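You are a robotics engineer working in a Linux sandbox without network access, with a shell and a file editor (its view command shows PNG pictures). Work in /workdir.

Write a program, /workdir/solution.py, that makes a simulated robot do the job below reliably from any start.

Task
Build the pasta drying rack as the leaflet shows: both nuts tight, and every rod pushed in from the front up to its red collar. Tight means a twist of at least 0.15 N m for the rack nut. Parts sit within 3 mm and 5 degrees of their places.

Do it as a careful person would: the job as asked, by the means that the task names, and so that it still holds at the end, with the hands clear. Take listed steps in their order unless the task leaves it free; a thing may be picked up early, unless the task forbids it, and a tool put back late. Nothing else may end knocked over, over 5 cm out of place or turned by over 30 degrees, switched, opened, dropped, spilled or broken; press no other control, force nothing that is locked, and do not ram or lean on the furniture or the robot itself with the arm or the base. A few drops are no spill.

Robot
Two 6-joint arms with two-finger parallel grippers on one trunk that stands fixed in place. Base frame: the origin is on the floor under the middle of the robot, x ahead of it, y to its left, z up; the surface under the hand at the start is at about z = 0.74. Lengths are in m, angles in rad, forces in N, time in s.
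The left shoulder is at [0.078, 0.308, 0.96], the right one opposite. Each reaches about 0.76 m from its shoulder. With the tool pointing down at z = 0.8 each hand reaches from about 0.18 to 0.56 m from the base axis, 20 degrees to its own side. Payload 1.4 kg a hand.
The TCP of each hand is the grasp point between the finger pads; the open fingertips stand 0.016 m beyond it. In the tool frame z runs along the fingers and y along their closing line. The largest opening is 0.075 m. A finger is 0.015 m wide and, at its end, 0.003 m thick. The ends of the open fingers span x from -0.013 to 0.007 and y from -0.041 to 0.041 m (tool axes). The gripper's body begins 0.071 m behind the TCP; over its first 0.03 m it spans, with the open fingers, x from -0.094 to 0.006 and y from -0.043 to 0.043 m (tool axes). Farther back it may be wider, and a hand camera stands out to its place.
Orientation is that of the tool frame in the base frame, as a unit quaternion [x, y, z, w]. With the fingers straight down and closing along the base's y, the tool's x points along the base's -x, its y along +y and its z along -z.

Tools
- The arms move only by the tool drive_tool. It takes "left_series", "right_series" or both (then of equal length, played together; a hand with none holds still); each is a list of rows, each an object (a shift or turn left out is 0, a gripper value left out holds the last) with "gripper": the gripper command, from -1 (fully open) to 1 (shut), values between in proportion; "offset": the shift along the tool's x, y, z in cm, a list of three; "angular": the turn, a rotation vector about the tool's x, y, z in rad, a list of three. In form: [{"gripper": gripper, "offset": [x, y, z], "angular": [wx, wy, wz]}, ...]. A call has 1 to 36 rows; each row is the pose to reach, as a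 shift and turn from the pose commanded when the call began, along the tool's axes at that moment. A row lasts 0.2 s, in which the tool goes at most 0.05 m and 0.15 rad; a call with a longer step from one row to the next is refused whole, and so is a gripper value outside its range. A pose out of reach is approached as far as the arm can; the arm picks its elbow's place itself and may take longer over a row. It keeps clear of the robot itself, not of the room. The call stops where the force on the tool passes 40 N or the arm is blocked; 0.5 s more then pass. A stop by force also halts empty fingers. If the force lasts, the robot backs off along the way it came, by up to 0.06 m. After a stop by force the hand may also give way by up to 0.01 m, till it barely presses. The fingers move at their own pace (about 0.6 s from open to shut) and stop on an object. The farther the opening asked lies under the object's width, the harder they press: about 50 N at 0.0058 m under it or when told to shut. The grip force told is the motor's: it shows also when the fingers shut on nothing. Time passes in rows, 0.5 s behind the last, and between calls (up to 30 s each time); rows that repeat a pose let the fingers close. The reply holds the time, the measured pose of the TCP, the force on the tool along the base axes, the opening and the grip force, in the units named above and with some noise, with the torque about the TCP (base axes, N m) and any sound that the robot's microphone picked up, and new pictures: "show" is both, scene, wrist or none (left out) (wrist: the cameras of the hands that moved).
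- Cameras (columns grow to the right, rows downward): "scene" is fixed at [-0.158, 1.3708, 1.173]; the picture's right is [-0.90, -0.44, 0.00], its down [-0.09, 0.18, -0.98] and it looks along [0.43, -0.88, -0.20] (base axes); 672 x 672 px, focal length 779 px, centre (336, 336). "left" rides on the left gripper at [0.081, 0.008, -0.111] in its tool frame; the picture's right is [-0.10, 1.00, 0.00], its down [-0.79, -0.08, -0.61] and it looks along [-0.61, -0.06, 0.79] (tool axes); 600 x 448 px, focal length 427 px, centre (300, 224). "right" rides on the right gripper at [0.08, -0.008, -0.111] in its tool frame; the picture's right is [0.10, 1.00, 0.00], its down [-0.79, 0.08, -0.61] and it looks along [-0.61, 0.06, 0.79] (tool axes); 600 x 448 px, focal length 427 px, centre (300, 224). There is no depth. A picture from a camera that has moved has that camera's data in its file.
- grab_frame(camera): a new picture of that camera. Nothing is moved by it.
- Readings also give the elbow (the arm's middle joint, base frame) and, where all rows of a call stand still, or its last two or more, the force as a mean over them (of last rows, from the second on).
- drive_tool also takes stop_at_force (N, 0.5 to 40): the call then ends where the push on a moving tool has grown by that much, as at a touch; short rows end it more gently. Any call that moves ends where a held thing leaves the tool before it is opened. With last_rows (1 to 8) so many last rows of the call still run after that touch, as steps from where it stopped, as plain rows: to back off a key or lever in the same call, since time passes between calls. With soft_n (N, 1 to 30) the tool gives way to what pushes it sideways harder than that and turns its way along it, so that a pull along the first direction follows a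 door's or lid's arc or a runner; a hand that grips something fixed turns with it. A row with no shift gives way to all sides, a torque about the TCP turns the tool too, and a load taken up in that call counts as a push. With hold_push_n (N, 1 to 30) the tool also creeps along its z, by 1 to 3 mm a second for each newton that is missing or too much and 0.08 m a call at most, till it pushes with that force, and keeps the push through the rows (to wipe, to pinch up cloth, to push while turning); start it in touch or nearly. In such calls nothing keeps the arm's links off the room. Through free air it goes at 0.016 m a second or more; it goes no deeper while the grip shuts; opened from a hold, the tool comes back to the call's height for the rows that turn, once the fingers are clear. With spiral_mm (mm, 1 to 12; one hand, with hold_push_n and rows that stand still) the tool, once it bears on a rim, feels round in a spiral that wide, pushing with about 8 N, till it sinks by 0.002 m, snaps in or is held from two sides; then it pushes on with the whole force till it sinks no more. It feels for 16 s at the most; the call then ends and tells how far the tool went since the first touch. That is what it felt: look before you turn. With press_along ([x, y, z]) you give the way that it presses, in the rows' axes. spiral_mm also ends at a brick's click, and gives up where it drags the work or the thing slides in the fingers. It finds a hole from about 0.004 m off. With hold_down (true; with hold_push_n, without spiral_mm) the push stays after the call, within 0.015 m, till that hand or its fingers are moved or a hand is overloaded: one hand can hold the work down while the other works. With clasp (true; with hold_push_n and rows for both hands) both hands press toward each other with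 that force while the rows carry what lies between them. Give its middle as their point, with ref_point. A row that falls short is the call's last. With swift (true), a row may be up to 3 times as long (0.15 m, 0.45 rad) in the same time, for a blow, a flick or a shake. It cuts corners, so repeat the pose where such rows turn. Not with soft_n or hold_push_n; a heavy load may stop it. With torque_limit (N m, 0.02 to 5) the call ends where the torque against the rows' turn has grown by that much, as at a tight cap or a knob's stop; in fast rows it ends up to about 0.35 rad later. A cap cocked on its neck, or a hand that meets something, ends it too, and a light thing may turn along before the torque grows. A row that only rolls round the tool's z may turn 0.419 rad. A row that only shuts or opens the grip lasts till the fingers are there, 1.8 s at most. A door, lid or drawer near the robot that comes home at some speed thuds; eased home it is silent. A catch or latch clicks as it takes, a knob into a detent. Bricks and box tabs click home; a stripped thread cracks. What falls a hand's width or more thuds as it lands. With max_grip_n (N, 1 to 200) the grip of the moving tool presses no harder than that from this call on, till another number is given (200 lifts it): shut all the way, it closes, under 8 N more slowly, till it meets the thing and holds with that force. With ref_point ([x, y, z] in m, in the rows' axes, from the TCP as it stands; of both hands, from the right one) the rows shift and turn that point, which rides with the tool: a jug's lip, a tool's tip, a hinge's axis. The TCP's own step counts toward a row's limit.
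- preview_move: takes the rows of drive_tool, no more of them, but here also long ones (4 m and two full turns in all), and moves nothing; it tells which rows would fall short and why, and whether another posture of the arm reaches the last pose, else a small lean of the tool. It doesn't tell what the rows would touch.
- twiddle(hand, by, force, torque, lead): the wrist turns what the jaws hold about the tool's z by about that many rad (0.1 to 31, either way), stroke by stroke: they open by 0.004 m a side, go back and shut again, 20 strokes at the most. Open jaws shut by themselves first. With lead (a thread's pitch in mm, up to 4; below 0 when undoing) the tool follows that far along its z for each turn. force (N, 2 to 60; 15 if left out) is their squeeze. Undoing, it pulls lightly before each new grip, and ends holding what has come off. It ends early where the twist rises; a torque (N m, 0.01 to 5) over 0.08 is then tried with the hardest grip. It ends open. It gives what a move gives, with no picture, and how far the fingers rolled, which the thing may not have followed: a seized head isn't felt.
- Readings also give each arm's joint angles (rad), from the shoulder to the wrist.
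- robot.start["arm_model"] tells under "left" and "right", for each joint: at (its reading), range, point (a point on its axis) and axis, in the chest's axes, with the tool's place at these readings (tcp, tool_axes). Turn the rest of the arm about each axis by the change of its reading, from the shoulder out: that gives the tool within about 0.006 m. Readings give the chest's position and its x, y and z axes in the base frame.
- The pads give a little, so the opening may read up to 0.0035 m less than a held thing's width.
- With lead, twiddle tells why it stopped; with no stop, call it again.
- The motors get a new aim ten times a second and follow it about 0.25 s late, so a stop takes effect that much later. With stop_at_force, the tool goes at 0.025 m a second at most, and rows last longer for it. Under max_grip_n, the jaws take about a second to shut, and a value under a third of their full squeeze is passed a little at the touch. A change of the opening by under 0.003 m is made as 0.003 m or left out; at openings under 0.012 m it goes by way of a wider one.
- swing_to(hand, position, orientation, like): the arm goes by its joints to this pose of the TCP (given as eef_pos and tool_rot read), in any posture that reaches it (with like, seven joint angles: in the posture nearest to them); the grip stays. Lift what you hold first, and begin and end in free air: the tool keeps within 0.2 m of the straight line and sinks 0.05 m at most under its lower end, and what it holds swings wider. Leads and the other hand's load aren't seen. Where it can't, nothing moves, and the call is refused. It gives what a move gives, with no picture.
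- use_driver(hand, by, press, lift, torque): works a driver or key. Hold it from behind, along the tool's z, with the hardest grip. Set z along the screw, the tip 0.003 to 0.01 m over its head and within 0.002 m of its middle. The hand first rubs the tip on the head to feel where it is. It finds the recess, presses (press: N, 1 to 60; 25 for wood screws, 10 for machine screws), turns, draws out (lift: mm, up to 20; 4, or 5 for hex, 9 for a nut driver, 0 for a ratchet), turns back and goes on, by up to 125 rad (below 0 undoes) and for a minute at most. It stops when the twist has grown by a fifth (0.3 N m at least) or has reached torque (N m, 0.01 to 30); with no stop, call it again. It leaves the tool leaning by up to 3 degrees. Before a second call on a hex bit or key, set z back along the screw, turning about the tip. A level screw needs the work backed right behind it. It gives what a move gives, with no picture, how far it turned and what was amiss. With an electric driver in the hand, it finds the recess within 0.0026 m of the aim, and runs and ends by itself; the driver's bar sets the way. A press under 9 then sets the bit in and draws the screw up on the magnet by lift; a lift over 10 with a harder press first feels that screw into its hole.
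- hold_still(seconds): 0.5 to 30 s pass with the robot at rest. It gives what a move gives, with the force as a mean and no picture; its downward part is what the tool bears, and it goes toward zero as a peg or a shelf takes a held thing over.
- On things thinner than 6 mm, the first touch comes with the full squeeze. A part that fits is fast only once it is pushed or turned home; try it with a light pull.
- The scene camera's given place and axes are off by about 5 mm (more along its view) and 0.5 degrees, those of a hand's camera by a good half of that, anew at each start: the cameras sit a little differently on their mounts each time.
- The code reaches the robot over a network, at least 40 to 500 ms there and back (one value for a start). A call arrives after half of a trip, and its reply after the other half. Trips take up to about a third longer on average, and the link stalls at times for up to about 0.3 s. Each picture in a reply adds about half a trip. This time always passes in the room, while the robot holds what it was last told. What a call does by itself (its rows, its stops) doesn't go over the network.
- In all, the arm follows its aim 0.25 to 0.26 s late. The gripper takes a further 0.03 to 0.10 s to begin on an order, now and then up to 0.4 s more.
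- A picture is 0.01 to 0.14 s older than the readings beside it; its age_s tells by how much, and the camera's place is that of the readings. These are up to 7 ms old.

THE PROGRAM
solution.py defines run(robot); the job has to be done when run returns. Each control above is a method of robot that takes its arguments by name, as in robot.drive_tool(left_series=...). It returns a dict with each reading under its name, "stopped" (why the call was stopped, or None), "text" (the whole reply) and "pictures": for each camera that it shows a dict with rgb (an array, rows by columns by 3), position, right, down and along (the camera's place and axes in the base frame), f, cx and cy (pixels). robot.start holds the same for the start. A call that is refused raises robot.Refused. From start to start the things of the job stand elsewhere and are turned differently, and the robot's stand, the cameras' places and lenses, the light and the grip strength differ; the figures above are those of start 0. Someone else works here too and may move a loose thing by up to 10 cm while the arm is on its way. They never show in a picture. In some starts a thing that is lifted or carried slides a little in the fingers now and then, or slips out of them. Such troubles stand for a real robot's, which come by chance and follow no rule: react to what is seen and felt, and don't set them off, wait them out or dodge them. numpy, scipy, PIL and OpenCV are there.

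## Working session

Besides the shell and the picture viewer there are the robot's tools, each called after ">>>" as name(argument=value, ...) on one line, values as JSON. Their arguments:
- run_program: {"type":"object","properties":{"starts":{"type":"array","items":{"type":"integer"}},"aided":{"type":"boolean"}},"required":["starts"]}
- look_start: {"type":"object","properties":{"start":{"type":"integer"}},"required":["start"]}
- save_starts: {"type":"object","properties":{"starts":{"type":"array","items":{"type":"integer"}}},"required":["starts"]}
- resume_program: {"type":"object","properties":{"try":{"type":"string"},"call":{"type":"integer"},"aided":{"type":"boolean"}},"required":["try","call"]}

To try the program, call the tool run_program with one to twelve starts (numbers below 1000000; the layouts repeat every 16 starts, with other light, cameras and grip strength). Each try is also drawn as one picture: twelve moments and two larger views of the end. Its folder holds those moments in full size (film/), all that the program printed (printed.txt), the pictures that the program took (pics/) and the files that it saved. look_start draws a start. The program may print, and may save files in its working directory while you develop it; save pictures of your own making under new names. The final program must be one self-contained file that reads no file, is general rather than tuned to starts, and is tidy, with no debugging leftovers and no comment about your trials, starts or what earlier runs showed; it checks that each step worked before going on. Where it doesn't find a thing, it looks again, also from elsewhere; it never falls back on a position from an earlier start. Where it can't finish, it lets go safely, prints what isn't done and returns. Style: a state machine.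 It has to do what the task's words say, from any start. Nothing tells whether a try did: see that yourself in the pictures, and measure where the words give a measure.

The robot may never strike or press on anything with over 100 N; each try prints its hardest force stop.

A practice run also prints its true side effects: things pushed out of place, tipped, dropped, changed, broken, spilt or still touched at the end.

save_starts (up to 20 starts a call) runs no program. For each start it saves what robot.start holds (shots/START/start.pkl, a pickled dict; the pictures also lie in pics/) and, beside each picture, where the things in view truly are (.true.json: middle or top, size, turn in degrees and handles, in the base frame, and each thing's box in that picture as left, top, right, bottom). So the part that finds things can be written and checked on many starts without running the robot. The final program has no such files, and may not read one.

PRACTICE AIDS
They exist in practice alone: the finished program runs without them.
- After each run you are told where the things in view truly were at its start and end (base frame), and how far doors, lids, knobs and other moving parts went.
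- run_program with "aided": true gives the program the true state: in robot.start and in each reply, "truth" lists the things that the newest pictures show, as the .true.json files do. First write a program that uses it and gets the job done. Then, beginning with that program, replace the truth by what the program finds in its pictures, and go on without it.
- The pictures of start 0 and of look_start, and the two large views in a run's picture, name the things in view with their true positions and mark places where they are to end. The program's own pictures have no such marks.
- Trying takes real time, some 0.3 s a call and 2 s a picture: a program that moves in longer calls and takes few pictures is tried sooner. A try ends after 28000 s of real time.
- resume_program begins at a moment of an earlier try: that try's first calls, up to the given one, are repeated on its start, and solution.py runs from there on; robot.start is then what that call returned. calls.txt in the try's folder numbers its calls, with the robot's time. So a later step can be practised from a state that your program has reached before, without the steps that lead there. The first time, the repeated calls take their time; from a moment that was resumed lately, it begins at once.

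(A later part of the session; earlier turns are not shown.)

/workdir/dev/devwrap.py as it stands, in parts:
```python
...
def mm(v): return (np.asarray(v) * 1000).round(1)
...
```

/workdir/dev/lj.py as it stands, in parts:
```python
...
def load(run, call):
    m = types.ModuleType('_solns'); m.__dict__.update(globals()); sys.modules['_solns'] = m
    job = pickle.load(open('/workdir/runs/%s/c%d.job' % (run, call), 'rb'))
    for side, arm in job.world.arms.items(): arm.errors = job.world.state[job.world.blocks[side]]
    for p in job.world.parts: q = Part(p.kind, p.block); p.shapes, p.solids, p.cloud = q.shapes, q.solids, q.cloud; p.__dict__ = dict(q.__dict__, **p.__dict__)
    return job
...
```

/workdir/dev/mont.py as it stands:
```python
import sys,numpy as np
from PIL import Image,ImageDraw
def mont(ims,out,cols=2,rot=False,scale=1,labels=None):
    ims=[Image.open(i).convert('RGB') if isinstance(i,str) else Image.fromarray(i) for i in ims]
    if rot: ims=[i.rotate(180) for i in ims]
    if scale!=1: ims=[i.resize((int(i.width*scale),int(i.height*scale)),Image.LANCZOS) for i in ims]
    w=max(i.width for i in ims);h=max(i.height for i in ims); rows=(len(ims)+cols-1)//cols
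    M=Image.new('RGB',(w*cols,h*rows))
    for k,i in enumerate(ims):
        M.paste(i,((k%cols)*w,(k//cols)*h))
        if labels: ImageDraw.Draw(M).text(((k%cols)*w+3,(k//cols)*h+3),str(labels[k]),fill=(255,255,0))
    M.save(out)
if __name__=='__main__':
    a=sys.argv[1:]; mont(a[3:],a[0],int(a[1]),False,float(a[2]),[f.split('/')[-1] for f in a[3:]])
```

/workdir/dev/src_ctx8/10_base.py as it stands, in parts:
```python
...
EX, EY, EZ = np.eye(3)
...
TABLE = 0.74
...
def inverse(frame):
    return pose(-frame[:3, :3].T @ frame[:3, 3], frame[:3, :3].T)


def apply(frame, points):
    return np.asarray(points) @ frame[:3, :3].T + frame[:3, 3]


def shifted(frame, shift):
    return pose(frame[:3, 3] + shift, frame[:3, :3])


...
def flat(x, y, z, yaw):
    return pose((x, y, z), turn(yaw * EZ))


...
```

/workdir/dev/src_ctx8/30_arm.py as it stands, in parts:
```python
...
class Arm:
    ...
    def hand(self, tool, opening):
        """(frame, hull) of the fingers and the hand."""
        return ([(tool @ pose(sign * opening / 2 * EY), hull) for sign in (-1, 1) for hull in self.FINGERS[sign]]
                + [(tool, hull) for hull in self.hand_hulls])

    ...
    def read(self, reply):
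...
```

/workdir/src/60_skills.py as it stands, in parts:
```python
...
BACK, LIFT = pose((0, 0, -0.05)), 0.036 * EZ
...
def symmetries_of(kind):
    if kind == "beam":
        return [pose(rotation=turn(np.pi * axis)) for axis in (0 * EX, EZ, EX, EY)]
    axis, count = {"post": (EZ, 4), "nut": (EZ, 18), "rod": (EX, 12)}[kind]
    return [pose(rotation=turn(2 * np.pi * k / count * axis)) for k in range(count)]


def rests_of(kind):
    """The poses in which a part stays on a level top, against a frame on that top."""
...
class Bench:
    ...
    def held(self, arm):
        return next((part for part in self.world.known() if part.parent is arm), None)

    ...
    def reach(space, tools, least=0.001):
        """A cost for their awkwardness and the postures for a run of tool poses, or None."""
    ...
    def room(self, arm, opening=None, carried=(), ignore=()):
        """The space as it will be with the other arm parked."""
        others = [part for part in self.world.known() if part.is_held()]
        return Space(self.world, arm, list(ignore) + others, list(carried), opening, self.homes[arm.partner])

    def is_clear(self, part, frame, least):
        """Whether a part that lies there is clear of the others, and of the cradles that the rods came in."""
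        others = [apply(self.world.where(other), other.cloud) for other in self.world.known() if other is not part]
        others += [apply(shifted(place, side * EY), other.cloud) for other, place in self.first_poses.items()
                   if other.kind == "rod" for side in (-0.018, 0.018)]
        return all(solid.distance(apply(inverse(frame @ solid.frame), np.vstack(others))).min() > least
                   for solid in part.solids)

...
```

```bash
cd /workdir; sed -n 120,247p src/20_vision.py; cat dev/lj.py
```

```text
        enter, leave = np.minimum(near, far).max(1), np.maximum(near, far).min(1)
        return (enter < leave) & (leave > 0) & (enter < 1 - 0.002 / np.linalg.norm(rays, axis=1))

    def distance(self, points):
        excess = np.abs(points) - self.half
        return np.linalg.norm(np.maximum(excess, 0), axis=1) + np.minimum(excess.max(1), 0)

    def corners(self, frame):
        return apply(frame @ self.frame, corners(-self.half, self.half))

    def cloud(self):
        ticks = [np.linspace(-h, h, int(2 * h / 0.012) + 2) for h in self.half]
        points = np.array(list(itertools.product(*ticks)))
        return points[(np.abs(np.abs(points) - self.half) < 1e-9).sum(1) >= 2]


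class Box(Shape):
    """The sides of a glossy box mirror the table, so only the edges of its top count."""

    def __init__(self, kind, size, centre=(0, 0, 0), bevel=0.0015, spacing=0.007, glossy=False):
        super().__init__(kind, pose(centre))
        self.half, self.bevel, self.spacing, self.glossy = np.array(size) / 2, bevel, spacing, glossy

    def outline(self, eye):
        pieces = []
        for k, a, b in itertools.product(range(3), (-1, 1), (-1, 1)):
            i, j = (k + 1) % 3, (k + 2) % 3
            along, out = np.eye(3)[k], a * np.eye(3)[i] + b * np.eye(3)[j]
            middle = out * (self.half - self.bevel)
            facing = (out * eye - self.half)[[i, j]] / norm(eye - middle)
            if facing.min() > 0 or facing.max() < 0.12 or (self.glossy and out[2] <= 0):
                continue
            normal = unit(cross(along, middle - eye))
            normal *= np.sign(normal @ out)
            count = max(4, int(2 * self.half[k] / self.spacing))
            steps = np.linspace(-1, 1, count)[:, None] * (self.half[k] - 0.003)
            pieces.append((middle + self.bevel * normal + steps * along,
                           np.tile(along, (count, 1)), np.tile(normal, (count, 1))))
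        return pieces


class Cylinder(Shape):
    def __init__(self, kind, radius, low, high, axes=None, bevel=0.0):
        super().__init__(kind, pose(rotation=axes) @ pose((0, 0, (low + high) / 2)))
        self.radius, self.bevel = radius, bevel
        self.half = np.array([0.9 * radius, 0.9 * radius, (high - low) / 2])

    def outline(self, eye):
        toward, half = heading(eye), self.half[2]
        wide = np.arccos(min(1, self.radius / (np.hypot(*eye[:2]) + 1e-9)))
        count = max(3, int(half / 0.0035))
        heights = np.linspace(-1, 1, count)[:, None] * (half - min(0.003, half / 2))
        pieces = []
        for angle in (toward - wide, toward + wide):
            out = np.tile([np.cos(angle), np.sin(angle), 0], (count, 1))
            pieces.append((out * self.radius + heights * EZ, np.tile(EZ, (count, 1)), out))
        for end in (-1, 1):
            facing = end * eye[2] > half
            angles = toward + (np.linspace(wide + 0.4, 2 * np.pi - wide - 0.4, 9) if facing
                               else np.linspace(-wide, wide, 7) * 0.7)
            out = np.stack([np.cos(angles), np.sin(angles), 0 * angles], 1)
            pieces.append((out * (self.radius - self.bevel) + end * half * EZ, cross(EZ, out), out + end * EZ))
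        return pieces


class Opening(Shape):
    """The rims of a row of holes, square or round, along x in a face whose normal is the frame's z."""
    outer = False

    def __init__(self, kind, width, frame, places, square=False):
        super().__init__(kind, frame)
        angles = np.repeat(np.arange(4), 5) * np.pi / 2 if square else np.arange(8) * np.pi / 4
        self.out = np.stack([np.cos(angles), np.sin(angles), 0 * angles], 1)
        self.rim = self.out * width / 2
        if square:
            self.rim += np.tile(np.linspace(-0.32, 0.32, 5), 4)[:, None] * width * cross(EZ, self.out)
        self.middles, self.width = np.outer(places, EX), width
        self.steepest = 0.3 if square else 0.62

    def outline(self, eye):
        return [(middle + self.rim, cross(EZ, self.out), -self.out) for middle in self.middles
                if unit(eye - middle)[2] > self.steepest and norm(eye - middle) < 45 * self.width]


class Fingers(Shape):
    """The outline of the fully open fingers, in the tool's axes, as the hand's own camera sees it."""
    EDGES = np.array([((-0.0657, 0.0429, -0.035), (-0.0302, 0.0404, 0.003)),
                      ((0.0006, 0.0441, 0.0169), (0.0002, 0.0481, -0.0036)),
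                      ((0.0002, 0.0481, -0.0036), (0.0011, 0.0608, -0.0364))])

    def outline(self, eye):
        return [(np.linspace(*edge * [1, sign, 1], 16)[2:-2], np.tile((edge[1] - edge[0]) * [1, sign, 1], (12, 1)),
                 np.tile(out * sign * EY, (12, 1))) for sign in (-1, 1) for edge, out in zip(self.EDGES, (-1, 1, 1))]


def shapes_of(kind):
    """Base, beam, rest and rod have their origin in the middle and their length along x; a post has it
    at its shoulder and a nut at its foot, with z up."""
    lengthwise = turn(np.pi / 2 * EY)
    if kind == "base":
        return [Box("brown", BASE_SIZE, bevel=0.001, glossy=True),
                Opening("brown", SOCKET, pose(BASE_SIZE[2] / 2 * EZ), (-HALF_SPAN, HALF_SPAN), square=True)]
    if kind == "beam":
        shapes = [Box("wood", BEAM_SIZE)]
        for quarter in range(4):
            places, width, depth = (HOLES, HOLE_WIDTH, BEAM_SIZE[1]) if quarter % 2 else (
                (-HALF_SPAN, HALF_SPAN), BORE_WIDTH, BEAM_SIZE[2])
            face = pose(rotation=turn(quarter * np.pi / 2 * EX)) @ pose((depth / 2 - CHAMFER) * EZ)
            shapes.append(Opening("wood", width, face, places))
        return shapes
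    if kind == "fingers":
        return [Fingers("dark", np.eye(4))]
    if kind == "rest":
        return [Box("dark", REST_SIZE)]
    if kind == "post":
        return [Box("wood", (POST_SIDE, POST_SIDE, POST_LENGTH), (0, 0, POST_LENGTH / 2), 0.002, 0.005),
                Box("wood", (TENON_SIDE, TENON_SIDE, TENON_LENGTH), (0, 0, -TENON_LENGTH / 2), 0.0015, 0.003),
                Cylinder(None, STUD_RADIUS, POST_LENGTH, POST_LENGTH + STUD_LENGTH)]
    if kind == "nut":
        return [Cylinder("greenish", NUT_RADIUS, 0.0053, 0.017), Cylinder("greenish", 0.0097, 0, 0.004),
                Cylinder(None, 0.008, 0.017, NUT_HEIGHT)]
    return [Cylinder("wood", ROD_RADIUS, -ROD_HALF, ROD_HALF, lengthwise, 0.001),
            Cylinder("red", COLLAR_RADIUS, COLLAR_BACK, COLLAR_FRONT, lengthwise)]


ROBOT_STAND = [Box(None, (0.26, 0.9, 0.08), (0.035, 0, 0.82)), Box(None, (0.09, 0.09, 0.8), (-0.05, 0, 1.25))]
KEEP_OUT = ROBOT_STAND + [Box(None, (0.12, 0.1, 0.06), (0.06, side * 0.308, 0.88)) for side in (-1, 1)]
STAND_CLOUD = np.vstack([apply(solid.frame, solid.cloud()) for solid in ROBOT_STAND])
"""offline: load a dumped job; robot calls raise Stop"""
exec(open('/workdir/dev/off.py').read())
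import types, time
class Stop(Exception): pass
class Rec:
    Refused = KeyError; n = 0; clock = 0
    def __setstate__(s, d): s.__dict__.update(d)
    def drive_tool(s, **k): raise Stop('drive')
    def grab_frame(s, **k): raise Stop('grab')
def dump_job(*a): pass
def load(run, call):
    m = types.ModuleType('_solns'); m.__dict__.update(globals()); sys.modules['_solns'] = m
    job = pickle.load(open('/workdir/runs/%s/c%d.job' % (run, call), 'rb'))
    for side, arm in job.world.arms.items(): arm.errors = job.world.state[job.world.blocks[side]]
    for p in job.world.parts: q = Part(p.kind, p.block); p.shapes, p.solids, p.cloud = q.shapes, q.solids, q.cloud; p.__dict__ = dict(q.__dict__, **p.__dict__)
    return job
_logs = {}
def logged(run, call, job):
    """the picture of that call, located by the job's state"""
    if run not in _logs: _logs.clear(); _logs[run] = pickle.load(open('/workdir/runs/%s/log.pkl' % run, 'rb'))
    n, kw, r = _logs[run][call]
    if n != 'grab_frame': return None
    c = kw['camera']; d = dict(r['pictures'][c]); d['rgb'] = cv2.imdecode(d['rgb'], 1); w = job.world
    p = Picture(c, d, w.casts[c]); arm = w.arms.get(c)
    if arm: p.posture = arm.solve(p.told @ inverse(arm.seat), arm.joints, arm.nominal, margin=-0.5), arm.play
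    for k in range(call, -1, -1):
        rr = _logs[run][k][2]
        if 'left_joint angles' in rr:
            for a in w.arms.values(): a.read(rr)
            break
    w.locate(p); w.mask(p); p.truth = r.get('truth'); return p
def gaps(space, joints):
    hulls = space.arm.hulls(joints, space.opening); out = {}
    out['pts'] = space.gap_of(np.vstack([apply(frame, hull.points) for frame, hull in hulls[:8] + hulls[9:]]))
    out['cloud'] = [hull.distance(apply(inverse(frame), space.cloud)) for frame, hull in hulls]
    out['partner'] = [hull.distance(apply(inverse(frame), space.partner_cloud)) - 0.01 for frame, hull in hulls]
    out['self'] = hulls[8][1].distance(apply(inverse(hulls[8][0]) @ hulls[-1][0], hulls[-1][1].points))
    return {k: mm(v).tolist() for k, v in out.items()}
```

```bash
cd /workdir; ls runs/039_start132/fit | head -70 | tr '\n' ' '; python3 dev/mont.py /tmp/m.png 3 1 runs/039_start132/fit/04[6-9].jpg runs/039_start132/fit/050.jpg runs/039_start132/fit/055.jpg
```

```text
001.jpg 002.jpg 003.jpg 004.jpg 005.jpg 006.jpg 007.jpg 008.jpg 009.jpg 010.jpg 011.jpg 012.jpg 013.jpg 014.jpg 015.jpg 016.jpg 017.jpg 018.jpg 019.jpg 020.jpg 021.jpg 022.jpg 023.jpg 024.jpg 025.jpg 026.jpg 027.jpg 028.jpg 029.jpg 030.jpg 031.jpg 032.jpg 033.jpg 034.jpg 035.jpg 036.jpg 037.jpg 038.jpg 039.jpg 040.jpg 041.jpg 042.jpg 043.jpg 044.jpg 045.jpg 046.jpg 047.jpg 048.jpg 049.jpg 050.jpg 051.jpg 052.jpg 053.jpg 054.jpg 055.jpg 056.jpg 057.jpg 058.jpg 059.jpg 060.jpg 061.jpg 062.jpg 063.jpg 064.jpg 065.jpg 066.jpg 067.jpg 068.jpg 069.jpg 070.jpg 
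```

View /tmp/m.png

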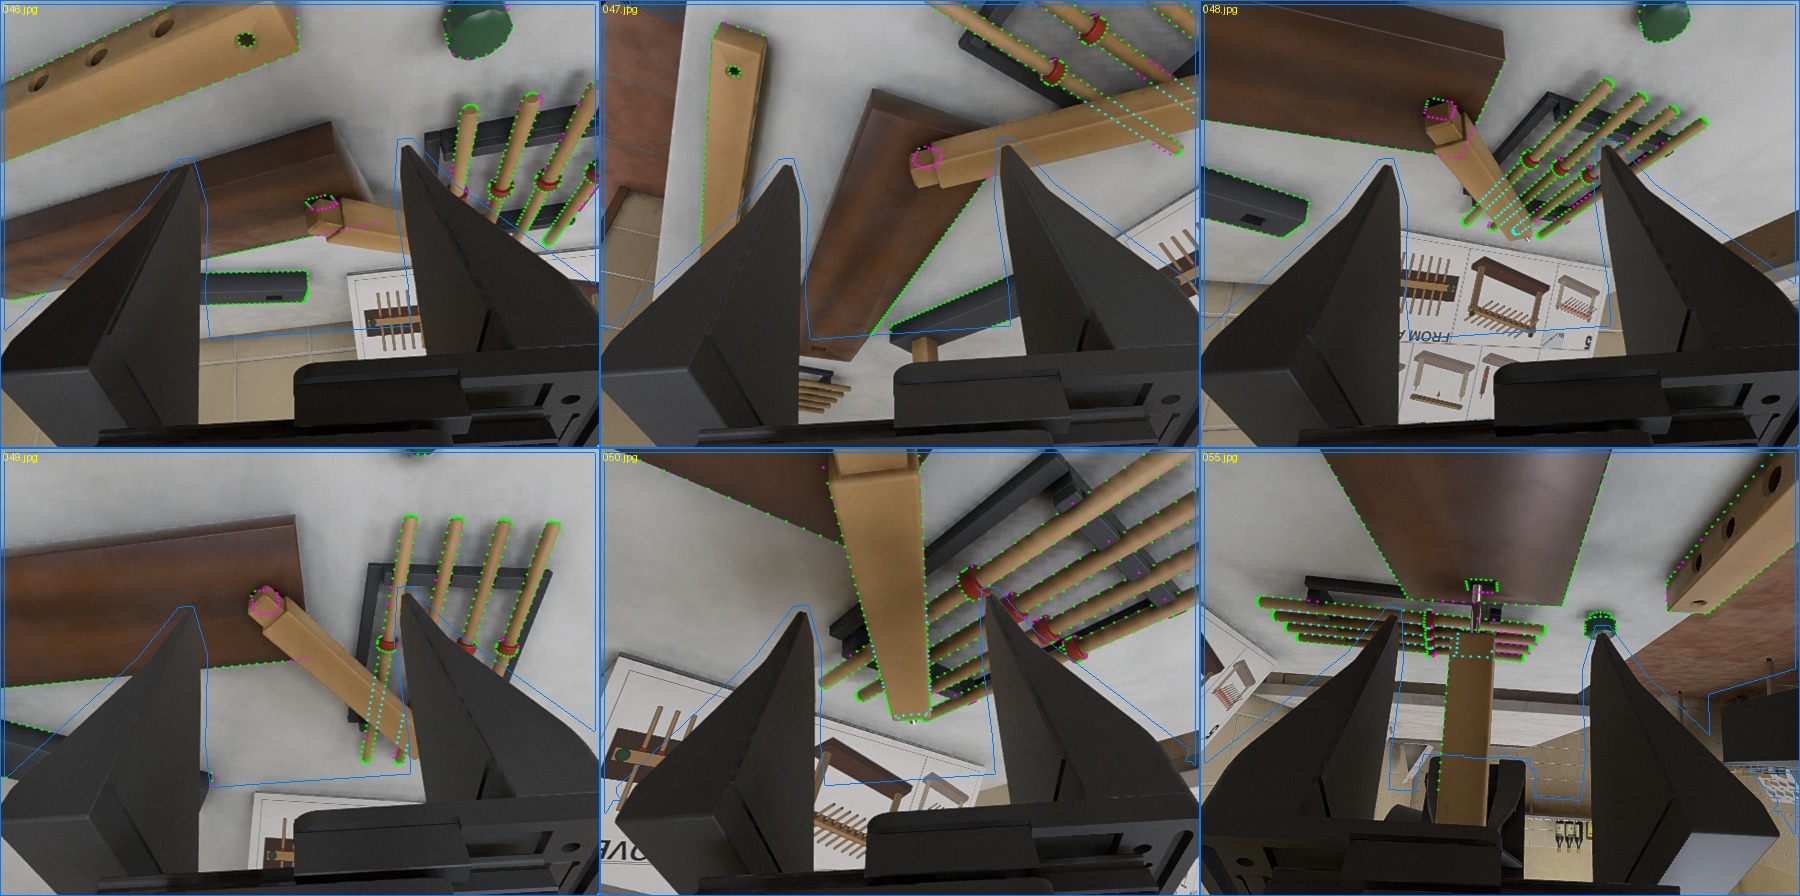

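```bash
cd /workdir; grep -n "class Map" -A150 src/50_space.py | sed -n 1,150p
```

```text
111:class Map:
112-    """What several pictures agree on, seen from above. Pixels that show one of the known bodies tell nothing."""
113-    CELL, LOW, SHAPE = 0.0025, np.array([0.12, -0.7]), (280, 560)
114-    LEVELS = TABLE + np.arange(0.006, 0.27, 0.01)
115-
116-    def __init__(self, pictures, known=()):
117-        self.pictures, self.known = pictures, known
118-        self.cells = (np.moveaxis(np.indices(self.SHAPE), 0, -1) * self.CELL + self.LOW).astype(np.float32)
119-
120-    def evidence(self, kinds, heights, doubt=0.3):
121-        """A layer for each height, from -1 (no picture shows one of the materials there) to nearly 1 (many do)."""
122-        total, count = (np.full((len(heights), *self.SHAPE), prior, np.float32) for prior in (-doubt, doubt))
123-        for picture in self.pictures:
124-            telling = np.ones(picture.depth.shape, np.uint8)
125-            for body in self.known:
126-                telling[picture.covered_by(body)[0]] = 0
127-            weight = cv2.erode(telling, np.ones((5, 5), np.uint8)) * np.float32(0.6 if picture.camera == "scene" else 1)
128-            vote = 2 * np.max([likeness(picture.image, kind) for kind in kinds], 0) - 1
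129-            layers, to_camera = np.dstack([vote * weight, weight]), inverse(picture.frame).astype(np.float32)
130-            ground = self.cells @ to_camera[:3, :2].T + to_camera[:3, 3]
131-            for i, height in enumerate(np.float32(heights)):
132-                seen = ground + height * to_camera[:3, 2]
133-                pixels = picture.project(seen)
134-                votes = picture.sample(pixels, layers) * picture.is_free(pixels, seen[..., 2])[..., None]
135-                total[i] += votes[..., 0]
136-                count[i] += votes[..., 1]
137-        return total / count
138-
139-    def views(self, places):
140-        """How many of the hands' pictures show these places on the table."""
141-        count = np.zeros(len(places))
142-        for picture, corner in itertools.product(self.pictures, corners((-0.04, -0.04, TABLE), (0.04, 0.04, TABLE))):
143-            seen = apply(inverse(picture.frame), np.c_[places, np.zeros(len(places))] + corner)
144-            count += picture.is_free(picture.project(seen), seen[:, 2]) * (seen[:, 2] < 0.55) / 8
145-        return count
146-
147-    def read(self, layer, places):
148-        cells = ((places - self.LOW) / self.CELL)[..., ::-1].astype(np.float32)
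149-        return cv2.remap(layer, cells.reshape(len(cells), -1, 2), None, cv2.INTER_LINEAR).reshape(places.shape[:-1])
150-
151-    def spots(self, layer, radius, least):
152-        """The middles of small patches, best first."""
153-        smooth = cv2.GaussianBlur(layer, (0, 0), radius / self.CELL / 2)
154-        peaks = (smooth >= cv2.dilate(smooth, np.ones((11, 11), np.uint8))) & (smooth > least)
155-        return self.cells[peaks][np.argsort(-smooth[peaks])][:20].astype(float)
156-
157-    @staticmethod
158-    def template(length, width):
159-        """Points on a bar and around it, and their weights."""
160-        along = np.linspace(-0.47, 0.47, 16) * length
161-        inside = [(x, y * width) for x in along for y in (-0.35, 0, 0.35)]
162-        around = [(x, y * (width / 2 + 0.011)) for x in along for y in (-1, 1)]
163-        around += [(x * (length / 2 + out), y * width) for x in (-1, 1) for out in (0.008, 0.018) for y in (-0.3, 0.3)]
164-        return np.array(inside + around), np.r_[[1 / len(inside)] * len(inside), [-1 / len(around)] * len(around)]
165-
166-    def bar(self, layer, length, width, places=None, ahead=0.0):
167-        """Score, place and yaw of the best fitting level bar; its middle lies ahead of the place."""
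168-        if places is None:
169-            places = self.cells[::2, ::2][cv2.blur(layer, (3, 3))[::2, ::2] > 0].astype(float)
170-        (offsets, weights), best = self.template(length, width), (-1.0, None, None)
171-        for yaw in np.arange(0, 360 if ahead else 180, 2) * DEG if len(places) else ():
172-            scores = self.read(layer, places[:30000, None] + (offsets + [ahead, 0]) @ turn(yaw * EZ)[:2, :2].T) @ weights
173-            if scores.max() > best[0]:
174-                best = float(scores.max()), places[scores.argmax()], yaw
175-        return best
176-
177-    def blobs(self, kind):
178-        """The middles of small things of a material at any height, best first."""
179-        volume = np.array([cv2.GaussianBlur(layer, (0, 0), 3) for layer in self.evidence([kind], self.LEVELS)])
180-        volume -= 0.5 * (self.LEVELS - TABLE)[:, None, None]
181-        return [np.r_[place, self.LEVELS[np.argmax([self.read(layer, place[None])[0] for layer in volume])]]
182-                for place in self.spots(volume.max(0), 0.003, -0.2)[:3]]
183-
184-    def sticks(self, kinds, length, width):
185-        """Frames of bars that lie any way at any height, best first. They are found by trying pairs of points."""
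186-        volume, random = self.evidence(kinds, self.LEVELS, 0.7), np.random.default_rng(0)
187-        low, size = np.r_[self.LOW, self.LEVELS[0]], np.array([self.CELL, self.CELL, self.LEVELS[1] - self.LEVELS[0]])
188-        offsets, weights = self.template(length, width)
189-
190-        def best_of(ends):
191-            middles, ways = ends.mean(1), unit(ends[:, 1] - ends[:, 0])
192-            sides = unit(cross(EZ + 1e-6 * EX, ways))
193-            points = middles[:, None] + offsets[:, :1] * ways[:, None] + offsets[:, 1:] * sides[:, None]
194-            votes = map_coordinates(volume, ((points - low) / size).T[[2, 0, 1]], order=1, mode="nearest").T
195-            scores = np.maximum(votes, -0.4) @ weights
196-            scores -= 0.5 * (middles[:, 2] - TABLE) + 50 * np.maximum(0, TABLE + width / 3 - ends[..., 2].min(1))
197-            best = scores.argmax()
198-            return scores[best], middles[best] + np.outer([-0.5, 0.5], length * ways[best])
199-
200-        cells = np.argwhere(volume > 0.15)
201-        seeds, sureness, found = low + cells[:, [1, 2, 0]] * size, volume[tuple(cells.T)] ** 4, []
202-        while len(seeds) > 20 and len(found) < 3:
203-            first, second = seeds[random.choice(len(seeds), (2, 200000), p=sureness / sureness.sum(dtype=float))]
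204-            apart = np.linalg.norm(second - first, axis=1)
205-            pairs = np.stack([first, second], 1)[(apart > 0.2 * length) & (apart < length)][:8000]
206-            if not len(pairs):
207-                break
208-            ways = unit(pairs[:, 1] - pairs[:, 0])
209-            middles = pairs.mean(1) + ways * random.uniform(-0.3, 0.3, (len(pairs), 1)) * length
210-            score, ends = best_of(middles[:, None] + np.array([[-0.5], [0.5]]) * length * ways[:, None])
211-            for spread in np.geomspace(0.015, 0.001, 10):
212-                slides = random.normal(0, 2 * spread, (300, 1, 1)) * unit(ends[1] - ends[0])
213-                score, ends = best_of(np.vstack([ends[None], ends + slides + random.normal(0, spread, (300, 2, 3))]))
214-            found.append((-score, along_x(ends.mean(0), ends[1] - ends[0])))
215-            keep = np.linalg.norm(cross(seeds - ends[0], unit(ends[1] - ends[0])), axis=1) > width + 0.02
216-            seeds, sureness = seeds[keep], sureness[keep]
217-        dbg('sticks', [(round(-float(cost), 2), mm(frame[:3, 3]).tolist(), frame[:3, 0].round(2).tolist()) for cost, frame in ranked(found)])
218-        return [frame for cost, frame in ranked(found) if cost < -0.25]
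219-
220-    def leads(self, kind):
221-        """For each thing that may be a stray part of this kind, the poses that the part might have there."""
222-        def quarters(axis, counts):
223-            return [pose(rotation=turn(count * np.pi / 2 * axis)) for count in counts]
224-
225-        if kind == "nut":
226-            turns = quarters(EY, (0, 2)) + [yaw @ side for yaw in quarters(EZ, np.arange(0, 4, 0.5))
227-                                            for side in quarters(EY, [1])]
228-            return [[pose(place) @ way @ pose(-NUT_HEIGHT / 2 * EZ) for way in turns] for place in self.blobs("green")]
229-        if kind == "post":
230-            kinds, size = ["lit wood"], (POST_LENGTH + TENON_LENGTH, POST_SIDE)
231-            turns = [roll @ end @ pose((TENON_LENGTH - POST_LENGTH) / 2 * EZ)
232-                     for roll in quarters(EX, (0, 0.5)) for end in quarters(EY, (-1, 1))]
233-        elif kind == "beam":
234-            kinds, size, turns = ["lit wood"], BEAM_SIZE[:2], quarters(EX, (0, 0.5, 1, 1.5))
235-        else:
236-            kinds, size, turns = ["lit wood", "red"], (2 * ROD_HALF, 1.5 * ROD_RADIUS), quarters(EZ, (0, 2))
237-        return [[frame @ way for way in turns] for frame in self.sticks(kinds, *size)]
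```

```bash
cd /workdir; cat > /tmp/t5.py <<'EOF'
exec(open('/workdir/dev/lj.py').read())
job = load('039_start132', 757); self = job; world = job.world
arm = [a for a in job.arms if job.held(a)][0]; part = job.held(arm)
print(arm.side, mm(inverse(part.frame)[:3,3]), inverse(part.frame)[:3,2].round(2))
for p, f in job.first_poses.items(): print(p.kind, mm(f[:3,3]), p.frame is not None)
space = self.room(arm, arm.grip.opening)
places = np.array([frame[:3, 3] for frame in self.first_poses.values()])
poses = [rest @ symmetry for rest in rests_of(part.kind) for symmetry in symmetries_of(part.kind)]
poses = [frame for frame in poses if (frame @ inverse(part.frame))[2, 2] < -0.4]
print(len(poses))
import collections
C = collections.Counter(); t = time.time()
for _ in range(2000):
    x, y, _ = self.random.dirichlet([0.1] * len(places)) @ places
    frame = flat(x, y, TABLE, self.random.uniform(-np.pi, np.pi)) @ poses[self.random.integers(len(poses))]
    tool = frame @ inverse(part.frame)
    tips = np.vstack([apply(finger, hull.points) for finger, hull in arm.hand(tool, arm.grip.opening)])
    rise = max(0, TABLE + 0.003 - tips[:, 2].min())
    tool = shifted(tool, rise * EZ)
    if rise >= 0.01: C['rise'] += 1; continue
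    for least in (0.03, 0.02, 0.012):
        if self.is_clear(part, frame, least):
            C['clear', least] += 1
            if self.reach(space, [shifted(tool, 0.04 * EZ), tool, tool @ BACK], -0.003): C['reach', least] += 1
print(C, rise, time.time() - t)
EOF
python3 /tmp/t5.py; cat src/10_base.py | sed -n 1,60p
```

```text
left [  2.5  -0.3 134. ] [-0.92 -0.   -0.39]
base [474.   26.3 753.9] True
beam [326.6  32.5 751.9] True
rest [651.3   5.6 753.2] True
post [615.8 -77.3 766.7] True
post [686.2  88.9 766.8] True
nut [ 393.8 -229.6  740.1] True
nut [347.1 316.9 740.1] True
rod [ 479.1 -309.6  759.1] True
rod [ 477.3 -408.8  759. ] True
rod [ 478.5 -342.8  759.2] True
rod [520.6 339.  759.3] True
rod [518.4 305.9 759.3] True
rod [ 477.9 -375.8  759.1] True
rod [523.  372.1 759.3] True
rod [ 476.9 -443.3  758.8] True
rod [525.7 406.5 758.9] True
1
Counter({('clear', 0.012): 11, ('reach', 0.012): 2, ('clear', 0.02): 2}) 0.005100644351838435 9.477965354919434
"""Builds the pasta drying rack: two posts, the beam, two nuts, nine rods.

The arms' readings are off by degrees, so the program keeps one Kalman filter over the errors of the
arms and cameras and the poses of all parts. Every picture updates it by fitting the parts' outlines.
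Motions are planned in the filter's frame, in which the table top is level. A state machine (class
Job) takes the leaflet's steps in order and checks each one before it goes on.
"""
import contextlib
import itertools
from collections import namedtuple

import cv2
import numpy as np
from scipy.ndimage import map_coordinates
from scipy.spatial import ConvexHull
from scipy.spatial.transform import Rotation

SIDES = ("left", "right")
EX, EY, EZ = np.eye(3)
DEG = np.pi / 180

# Sizes of the parts (m).
TABLE = 0.74
BASE_SIZE = np.array([0.43, 0.11, 0.028])
BEAM_SIZE = np.array([0.41, 0.03, 0.024])
REST_SIZE = np.array([0.26, 0.056, 0.026])
HALF_SPAN, SOCKET = 0.186, 0.0193
POST_SIDE, POST_LENGTH = 0.026, 0.19
TENON_SIDE, TENON_LENGTH = 0.0185, 0.018
STUD_RADIUS, STUD_LENGTH = 0.003, 0.036
STUD_FREE = STUD_LENGTH - BEAM_SIZE[2]
NUT_RADIUS, NUT_HEIGHT, THREAD, PITCH = 0.0137, 0.02, 0.0062, 0.001
ROD_RADIUS, ROD_HALF, ROD_LEVEL = 0.005, 0.12, TABLE + 0.019
COLLAR_RADIUS, COLLAR_BACK, COLLAR_FRONT = 0.008, -0.021, -0.015
ROD_STROKE = ROD_HALF + BEAM_SIZE[1] / 2
HOLES = 0.038 * np.arange(-4, 5)
HOLE_WIDTH, BORE_WIDTH, CHAMFER = 0.0106, 0.007, 0.0018
MAX_OPENING = 0.075
LONG_AXIS = {"post": 2, "beam": 0, "nut": 2, "rod": 0}
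MASS = {"post": 0.1, "beam": 0.18, "nut": 0.01, "rod": 0.015}


class Setback(Exception):
    """A step did not work."""


# ---------------------------------------------------------------- geometry

def turn(vector):
    return cv2.Rodrigues(np.array(vector, float).reshape(3, 1))[0]


def rotvec(matrix):
    return Rotation.from_matrix(matrix).as_rotvec()


def pose(position=(0, 0, 0), rotation=None):
    result = np.eye(4)
    result[:3, 3] = position
    if rotation is not None:
```

View /workdir/runs/039_start132/film/11_1966s.png

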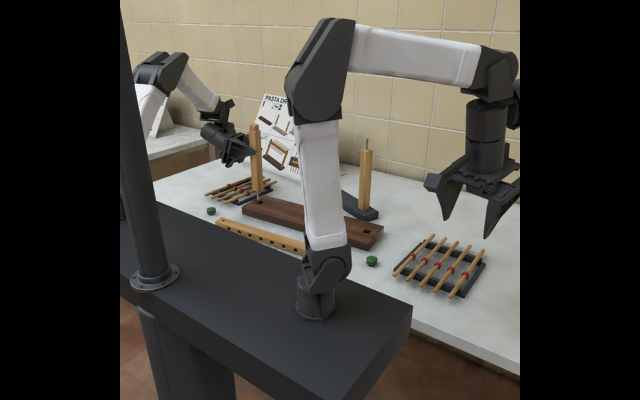

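```bash
cd /workdir; sed -n 150,330p src/30_arm.py; cat dev/ed.py
```

```text
        swing = angle(axes[0], self.wrist - points[0], apply(motion, self.wrist) - points[0])
        motion = turned(motion, -swing * axes[0], points[0])
        roller = motion[:3, :3] @ axes[5]
        pitch = angle(normal, cross(normal, axes[5]), cross(normal, roller))
        pitched = turn(pitch * normal)
        span = apply(motion, self.wrist) - pitched @ (self.wrist - points[3]) - points[1]
        upper, lower, span = (way - normal * (way @ normal) for way in (points[2] - points[1], points[3] - points[2], span))
        cosine = (span @ span - upper @ upper - lower @ lower) / (2 * norm(upper) * norm(lower))
        if abs(cosine) > 1.03:
            return None
        bent = angle(normal, upper, lower)
        elbow = np.sign(bent) * np.arccos(np.clip(cosine, -0.99, 0.99)) - bent
        shoulder = angle(normal, upper + turn(elbow * normal) @ lower, span)
        yaw = angle(axes[4], axes[5], pitched.T @ roller)
        roll = angle(axes[5], axes[4], (pitched @ turn(yaw * axes[4])).T @ motion[:3, :3] @ axes[4])
        changes = np.array([swing, shoulder, elbow, pitch - shoulder - elbow, yaw, roll])
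        changes[1:4] *= np.sign(axes[1:4] @ normal)
        middle = self.limits.mean(1)
        joints = middle + wrap(self.rest + changes - middle)
        return joints if (np.abs(joints - middle) < self.limits[:, 1] - middle + 0.08).all() else None

    def solve(self, goal, seed=None, model=None, margin=0.04):
        """Joint readings at which the tool is at goal, or None."""
        model = model or (lambda joints: self.true(joints, 0))
        seed = self.guess(goal) if seed is None else seed
        if seed is None:
            return None
        joints, scale = np.array(seed, float), np.array([1, 1, 1, 0.25, 0.25, 0.25])
        last = np.inf
        for count in range(30):
            tool, points, axes = model(joints)
            miss = difference(goal, tool) * scale
            if norm(miss) < 3e-5:
                return joints
            if count > 7 and norm(miss) > 0.9 * last:
                break
            last = norm(miss)
            slopes = np.hstack([cross(axes, tool[:3, 3] - points), axes]) * scale
            step = np.linalg.solve(slopes @ slopes.T + (1e-6 + 0.02 * last ** 2) * np.eye(6), slopes @ miss)
            joints = np.clip(joints + step / max(1, np.abs(step).max() / 0.5),
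                             self.limits[:, 0] + margin, self.limits[:, 1] - margin)
        return None

    def line(self, goals, seed=None, step=0.02):
        """Joints along straight pieces through the goals, from seed on; None if one is out of reach."""
        path = [self.joints if seed is None else seed]
        frame = self.true(path[0], 0)[0]
        for goal in goals:
            change = difference(goal, frame)
            count = max(1, int(np.ceil(max(norm(change[:3]) / step, norm(change[3:]) / (5 * step)))))
            for share in np.arange(1, count + 1) / count:
                joints = self.solve(pose(frame[:3, 3] + share * change[:3], turn(share * change[3:]) @ frame[:3, :3]),
                                    path[-1], margin=0.015)
                if joints is None or np.abs(joints - path[-1]).max() > 0.5:
                    return None
                path.append(joints)
            frame = goal
        return path[1:]

    def hand(self, tool, opening):
        """(frame, hull) of the fingers and the hand."""
        return ([(tool @ pose(sign * opening / 2 * EY), hull) for sign in (-1, 1) for hull in self.FINGERS[sign]]
                + [(tool, hull) for hull in self.hand_hulls])

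    def hulls(self, joints=None, opening=None):
        """(frame, hull) of the fingers, the hand, the links and, last, the camera."""
        links = self.true_chain(self.joints if joints is None else joints)[0]
        tool = links[5] @ self.tool_rest
        return (self.hand(tool, self.opening if opening is None else opening)
                + [(links[i], hull) for i, hull in self.link_hulls] + [(tool, self.camera_hull)])

    def hand_gap(self, other_tool, opening):
        """The distance to the other hand at a pose in this tool's axes, with both open that far."""
        own, other = (arm.hand(tool, opening) + [(tool, arm.camera_hull)]
                      for arm, tool in ((self, np.eye(4)), (self.partner, other_tool)))
        cloud = np.vstack([apply(frame, hull.skin) for frame, hull in other])
        return min(hull.distance(apply(inverse(frame), cloud)) for frame, hull in own)

    def read(self, reply):
        joints = np.array(reply[self.side + "_joint angles"])[self.live]
        tool, points, axes = self.nominal(joints)
        joints += np.linalg.pinv(cross(axes, tool[:3, 3] - points).T) @ (reply[self.side + "_eef_pos"] - tool[:3, 3])
        self.note(joints)
        self.opening = reply[self.side + "_grip_width"]
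        self.force = np.array(reply[self.side + "_ft_force"])
        self.torque = np.array(reply[self.side + "_ft_torque"])

    def note(self, joints):
        self.play = float(np.clip(self.play + (joints[0] - self.joints[0]) / 0.003, -1, 1))
        self.travel += np.maximum(np.abs(joints - self.joints) - 0.0005, 0)
        self.joints = joints

    def drive(self, path, opening=None, pace=1.0, push=0.0):
        """Follows a joint path, slowing at its ends and bends, leading each joint by its friction and exerting a push."""
        path = np.vstack([self.joints, path])
        tools = [self.nominal(joints)[0] for joints in path]
        rows = [max(norm(change[:3]) / 0.03, norm(change[3:]) / 0.1, np.abs(b - a).max() / 0.11) + 1e-9
                for change, a, b in zip(map(difference, tools[1:], tools), path[1:], path)]
        steps = np.diff(path, axis=0)
        sizes = np.linalg.norm(steps[1:], axis=1) * np.linalg.norm(steps[:-1], axis=1)
        bends = np.r_[0, (sizes - (steps[1:] * steps[:-1]).sum(1)) / (sizes + 1e-4)]
        marks = np.r_[0, np.cumsum(rows + 3 * bends)] / pace
        count = int(np.ceil(marks[-1] + (1.2 if marks[-1] > 0.5 else 0)))
        speeds = np.minimum(1, np.minimum(np.arange(1, count + 1), np.arange(count, 0, -1)) * 0.45)
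        times = np.cumsum(speeds) / speeds.sum() * marks[-1]
        aims = np.stack([np.interp(times, marks, column) for column in path.T], 1)
        weight = 9.81 * self.load * EZ + push
        ahead, commands = np.clip(self.command - self.joints - self.give(self.joints, weight), -self.FRICTION, self.FRICTION), []
        for before, aim in zip(np.vstack([self.joints, aims]), aims):
            share = np.clip(np.abs(aim - before) / 0.002, 0, 1)
            ahead = (1 - share) * ahead + share * np.sign(aim - before) * self.FRICTION
            commands.append(aim + ahead + self.give(aim, weight))
        for aim in aims[:-1]:
            self.note(aim)
        return self.send(commands + commands[-1:], opening)

    def send(self, commands, opening=None, **options):
        """Sends joint commands as rows of drive_tool. Returns why they were cut short, or None."""
        steps = []
        for old, new in zip([self.command] + commands, commands):
            change = difference(self.nominal(new)[0], self.nominal(old)[0])
            steps += list(np.linspace(old, new, int(max(norm(change[:3]) / 0.045, norm(change[3:]) / 0.135)) + 2)[1:])
        for first in range(0, len(steps), 36):
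            origin = inverse(self.nominal(self.command)[0])
            rows = []
            for joints in steps[first:first + 36]:
                step = origin @ self.nominal(joints)[0]
                rows.append({"offset": (100 * step[:3, 3]).tolist(), "angular": rotvec(step[:3, :3]).tolist()})
                if opening is not None:
                    rows[-1]["gripper"] = float(np.clip(1 - 2 * opening / MAX_OPENING, -1, 1))
            reply = self.robot.drive_tool(**{self.side + "_series": rows}, **options)
            self.command = np.array(joints)
            self.read(reply)
            self.partner.read(reply)
            is_short = "out of reach" in reply["text"]
            self.adrift |= is_short
            if reply["stopped"] or (is_short and np.abs(self.joints - joints).max() > 0.04):
                for arm in (self, self.partner):
                    arm.command, arm.adrift = arm.joints + arm.sag(arm.joints), True
                return reply["stopped"] or "a pose was out of reach"
        return None

    def anchor(self):
        """Rows count from the commanded pose, which a stop leaves unknown. This sets it to where the arm is."""
        self.command, like = self.joints.copy(), np.zeros(7)
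        tool, like[self.live] = self.nominal(self.joints)[0], self.joints
        with contextlib.suppress(self.robot.Refused):
            self.read(self.robot.swing_to(hand=self.side, position=tool[:3, 3].tolist(), like=like.tolist(),
                                          orientation=Rotation.from_matrix(tool[:3, :3]).as_quat().tolist()))
            self.adrift = False

    def lean(self, joints, force, point=None, rows=3, twist=0.0):
        """Aims at a posture while exerting a force at a point."""
        way = np.clip((joints - self.joints) / 0.004, -1, 1)
        command = joints + 0.7 * way * self.FRICTION + self.give(joints, force, point, twist) + self.sag(joints)
        rows = max(rows, int(np.abs(command - self.command).max() / 0.06) + 1)
        return self.send(list(np.linspace(self.command, command, rows + 1)[1:]))

    def relax(self):
        self.lean(self.joints, 0 * EZ)

    def set_fingers(self, opening, force=200):
        self.send([self.command] * 3, opening, max_grip_n=force)
        return self.opening

    def settle(self, goal, point=None, close=0.0008, square=0.012, tries=6):
        """Creeps up on a goal against the joints' friction; point is where the miss is measured."""
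        point = goal[:3, 3] if point is None else point
        lever = apply(inverse(goal), point)
        sag = self.sag(self.joints)
        for count in range(tries + 1):
            tool = self.tool()
            miss = np.r_[point - apply(tool, lever), difference(goal, tool)[3:]]
            if (norm(miss[:3]) < close and norm(miss[3:]) < square) or count == tries:
                return norm(miss[:3])
            step = np.linalg.lstsq(self.jacobian(self.joints, point), miss, rcond=0.01)[0]
            way, ahead = np.sign(step), self.command - self.joints - sag
            ahead += way * np.clip(0.6 * self.FRICTION - way * ahead, 0, 2.4 * self.FRICTION)
            self.send([np.where(np.abs(step) > 0.0005, self.joints + step + ahead + sag, self.command)] * 2)


def sub(path, old, new, count=1):
    s = open(path).read(); assert old in s, (path, old); open(path, 'w').write(s.replace(old, new, count))
def between(path, a, b, new):
    s = open(path).read(); i = s.index(a); j = s.index(b, i) if b else len(s); open(path, 'w').write(s[:i] + new + s[j:])
```

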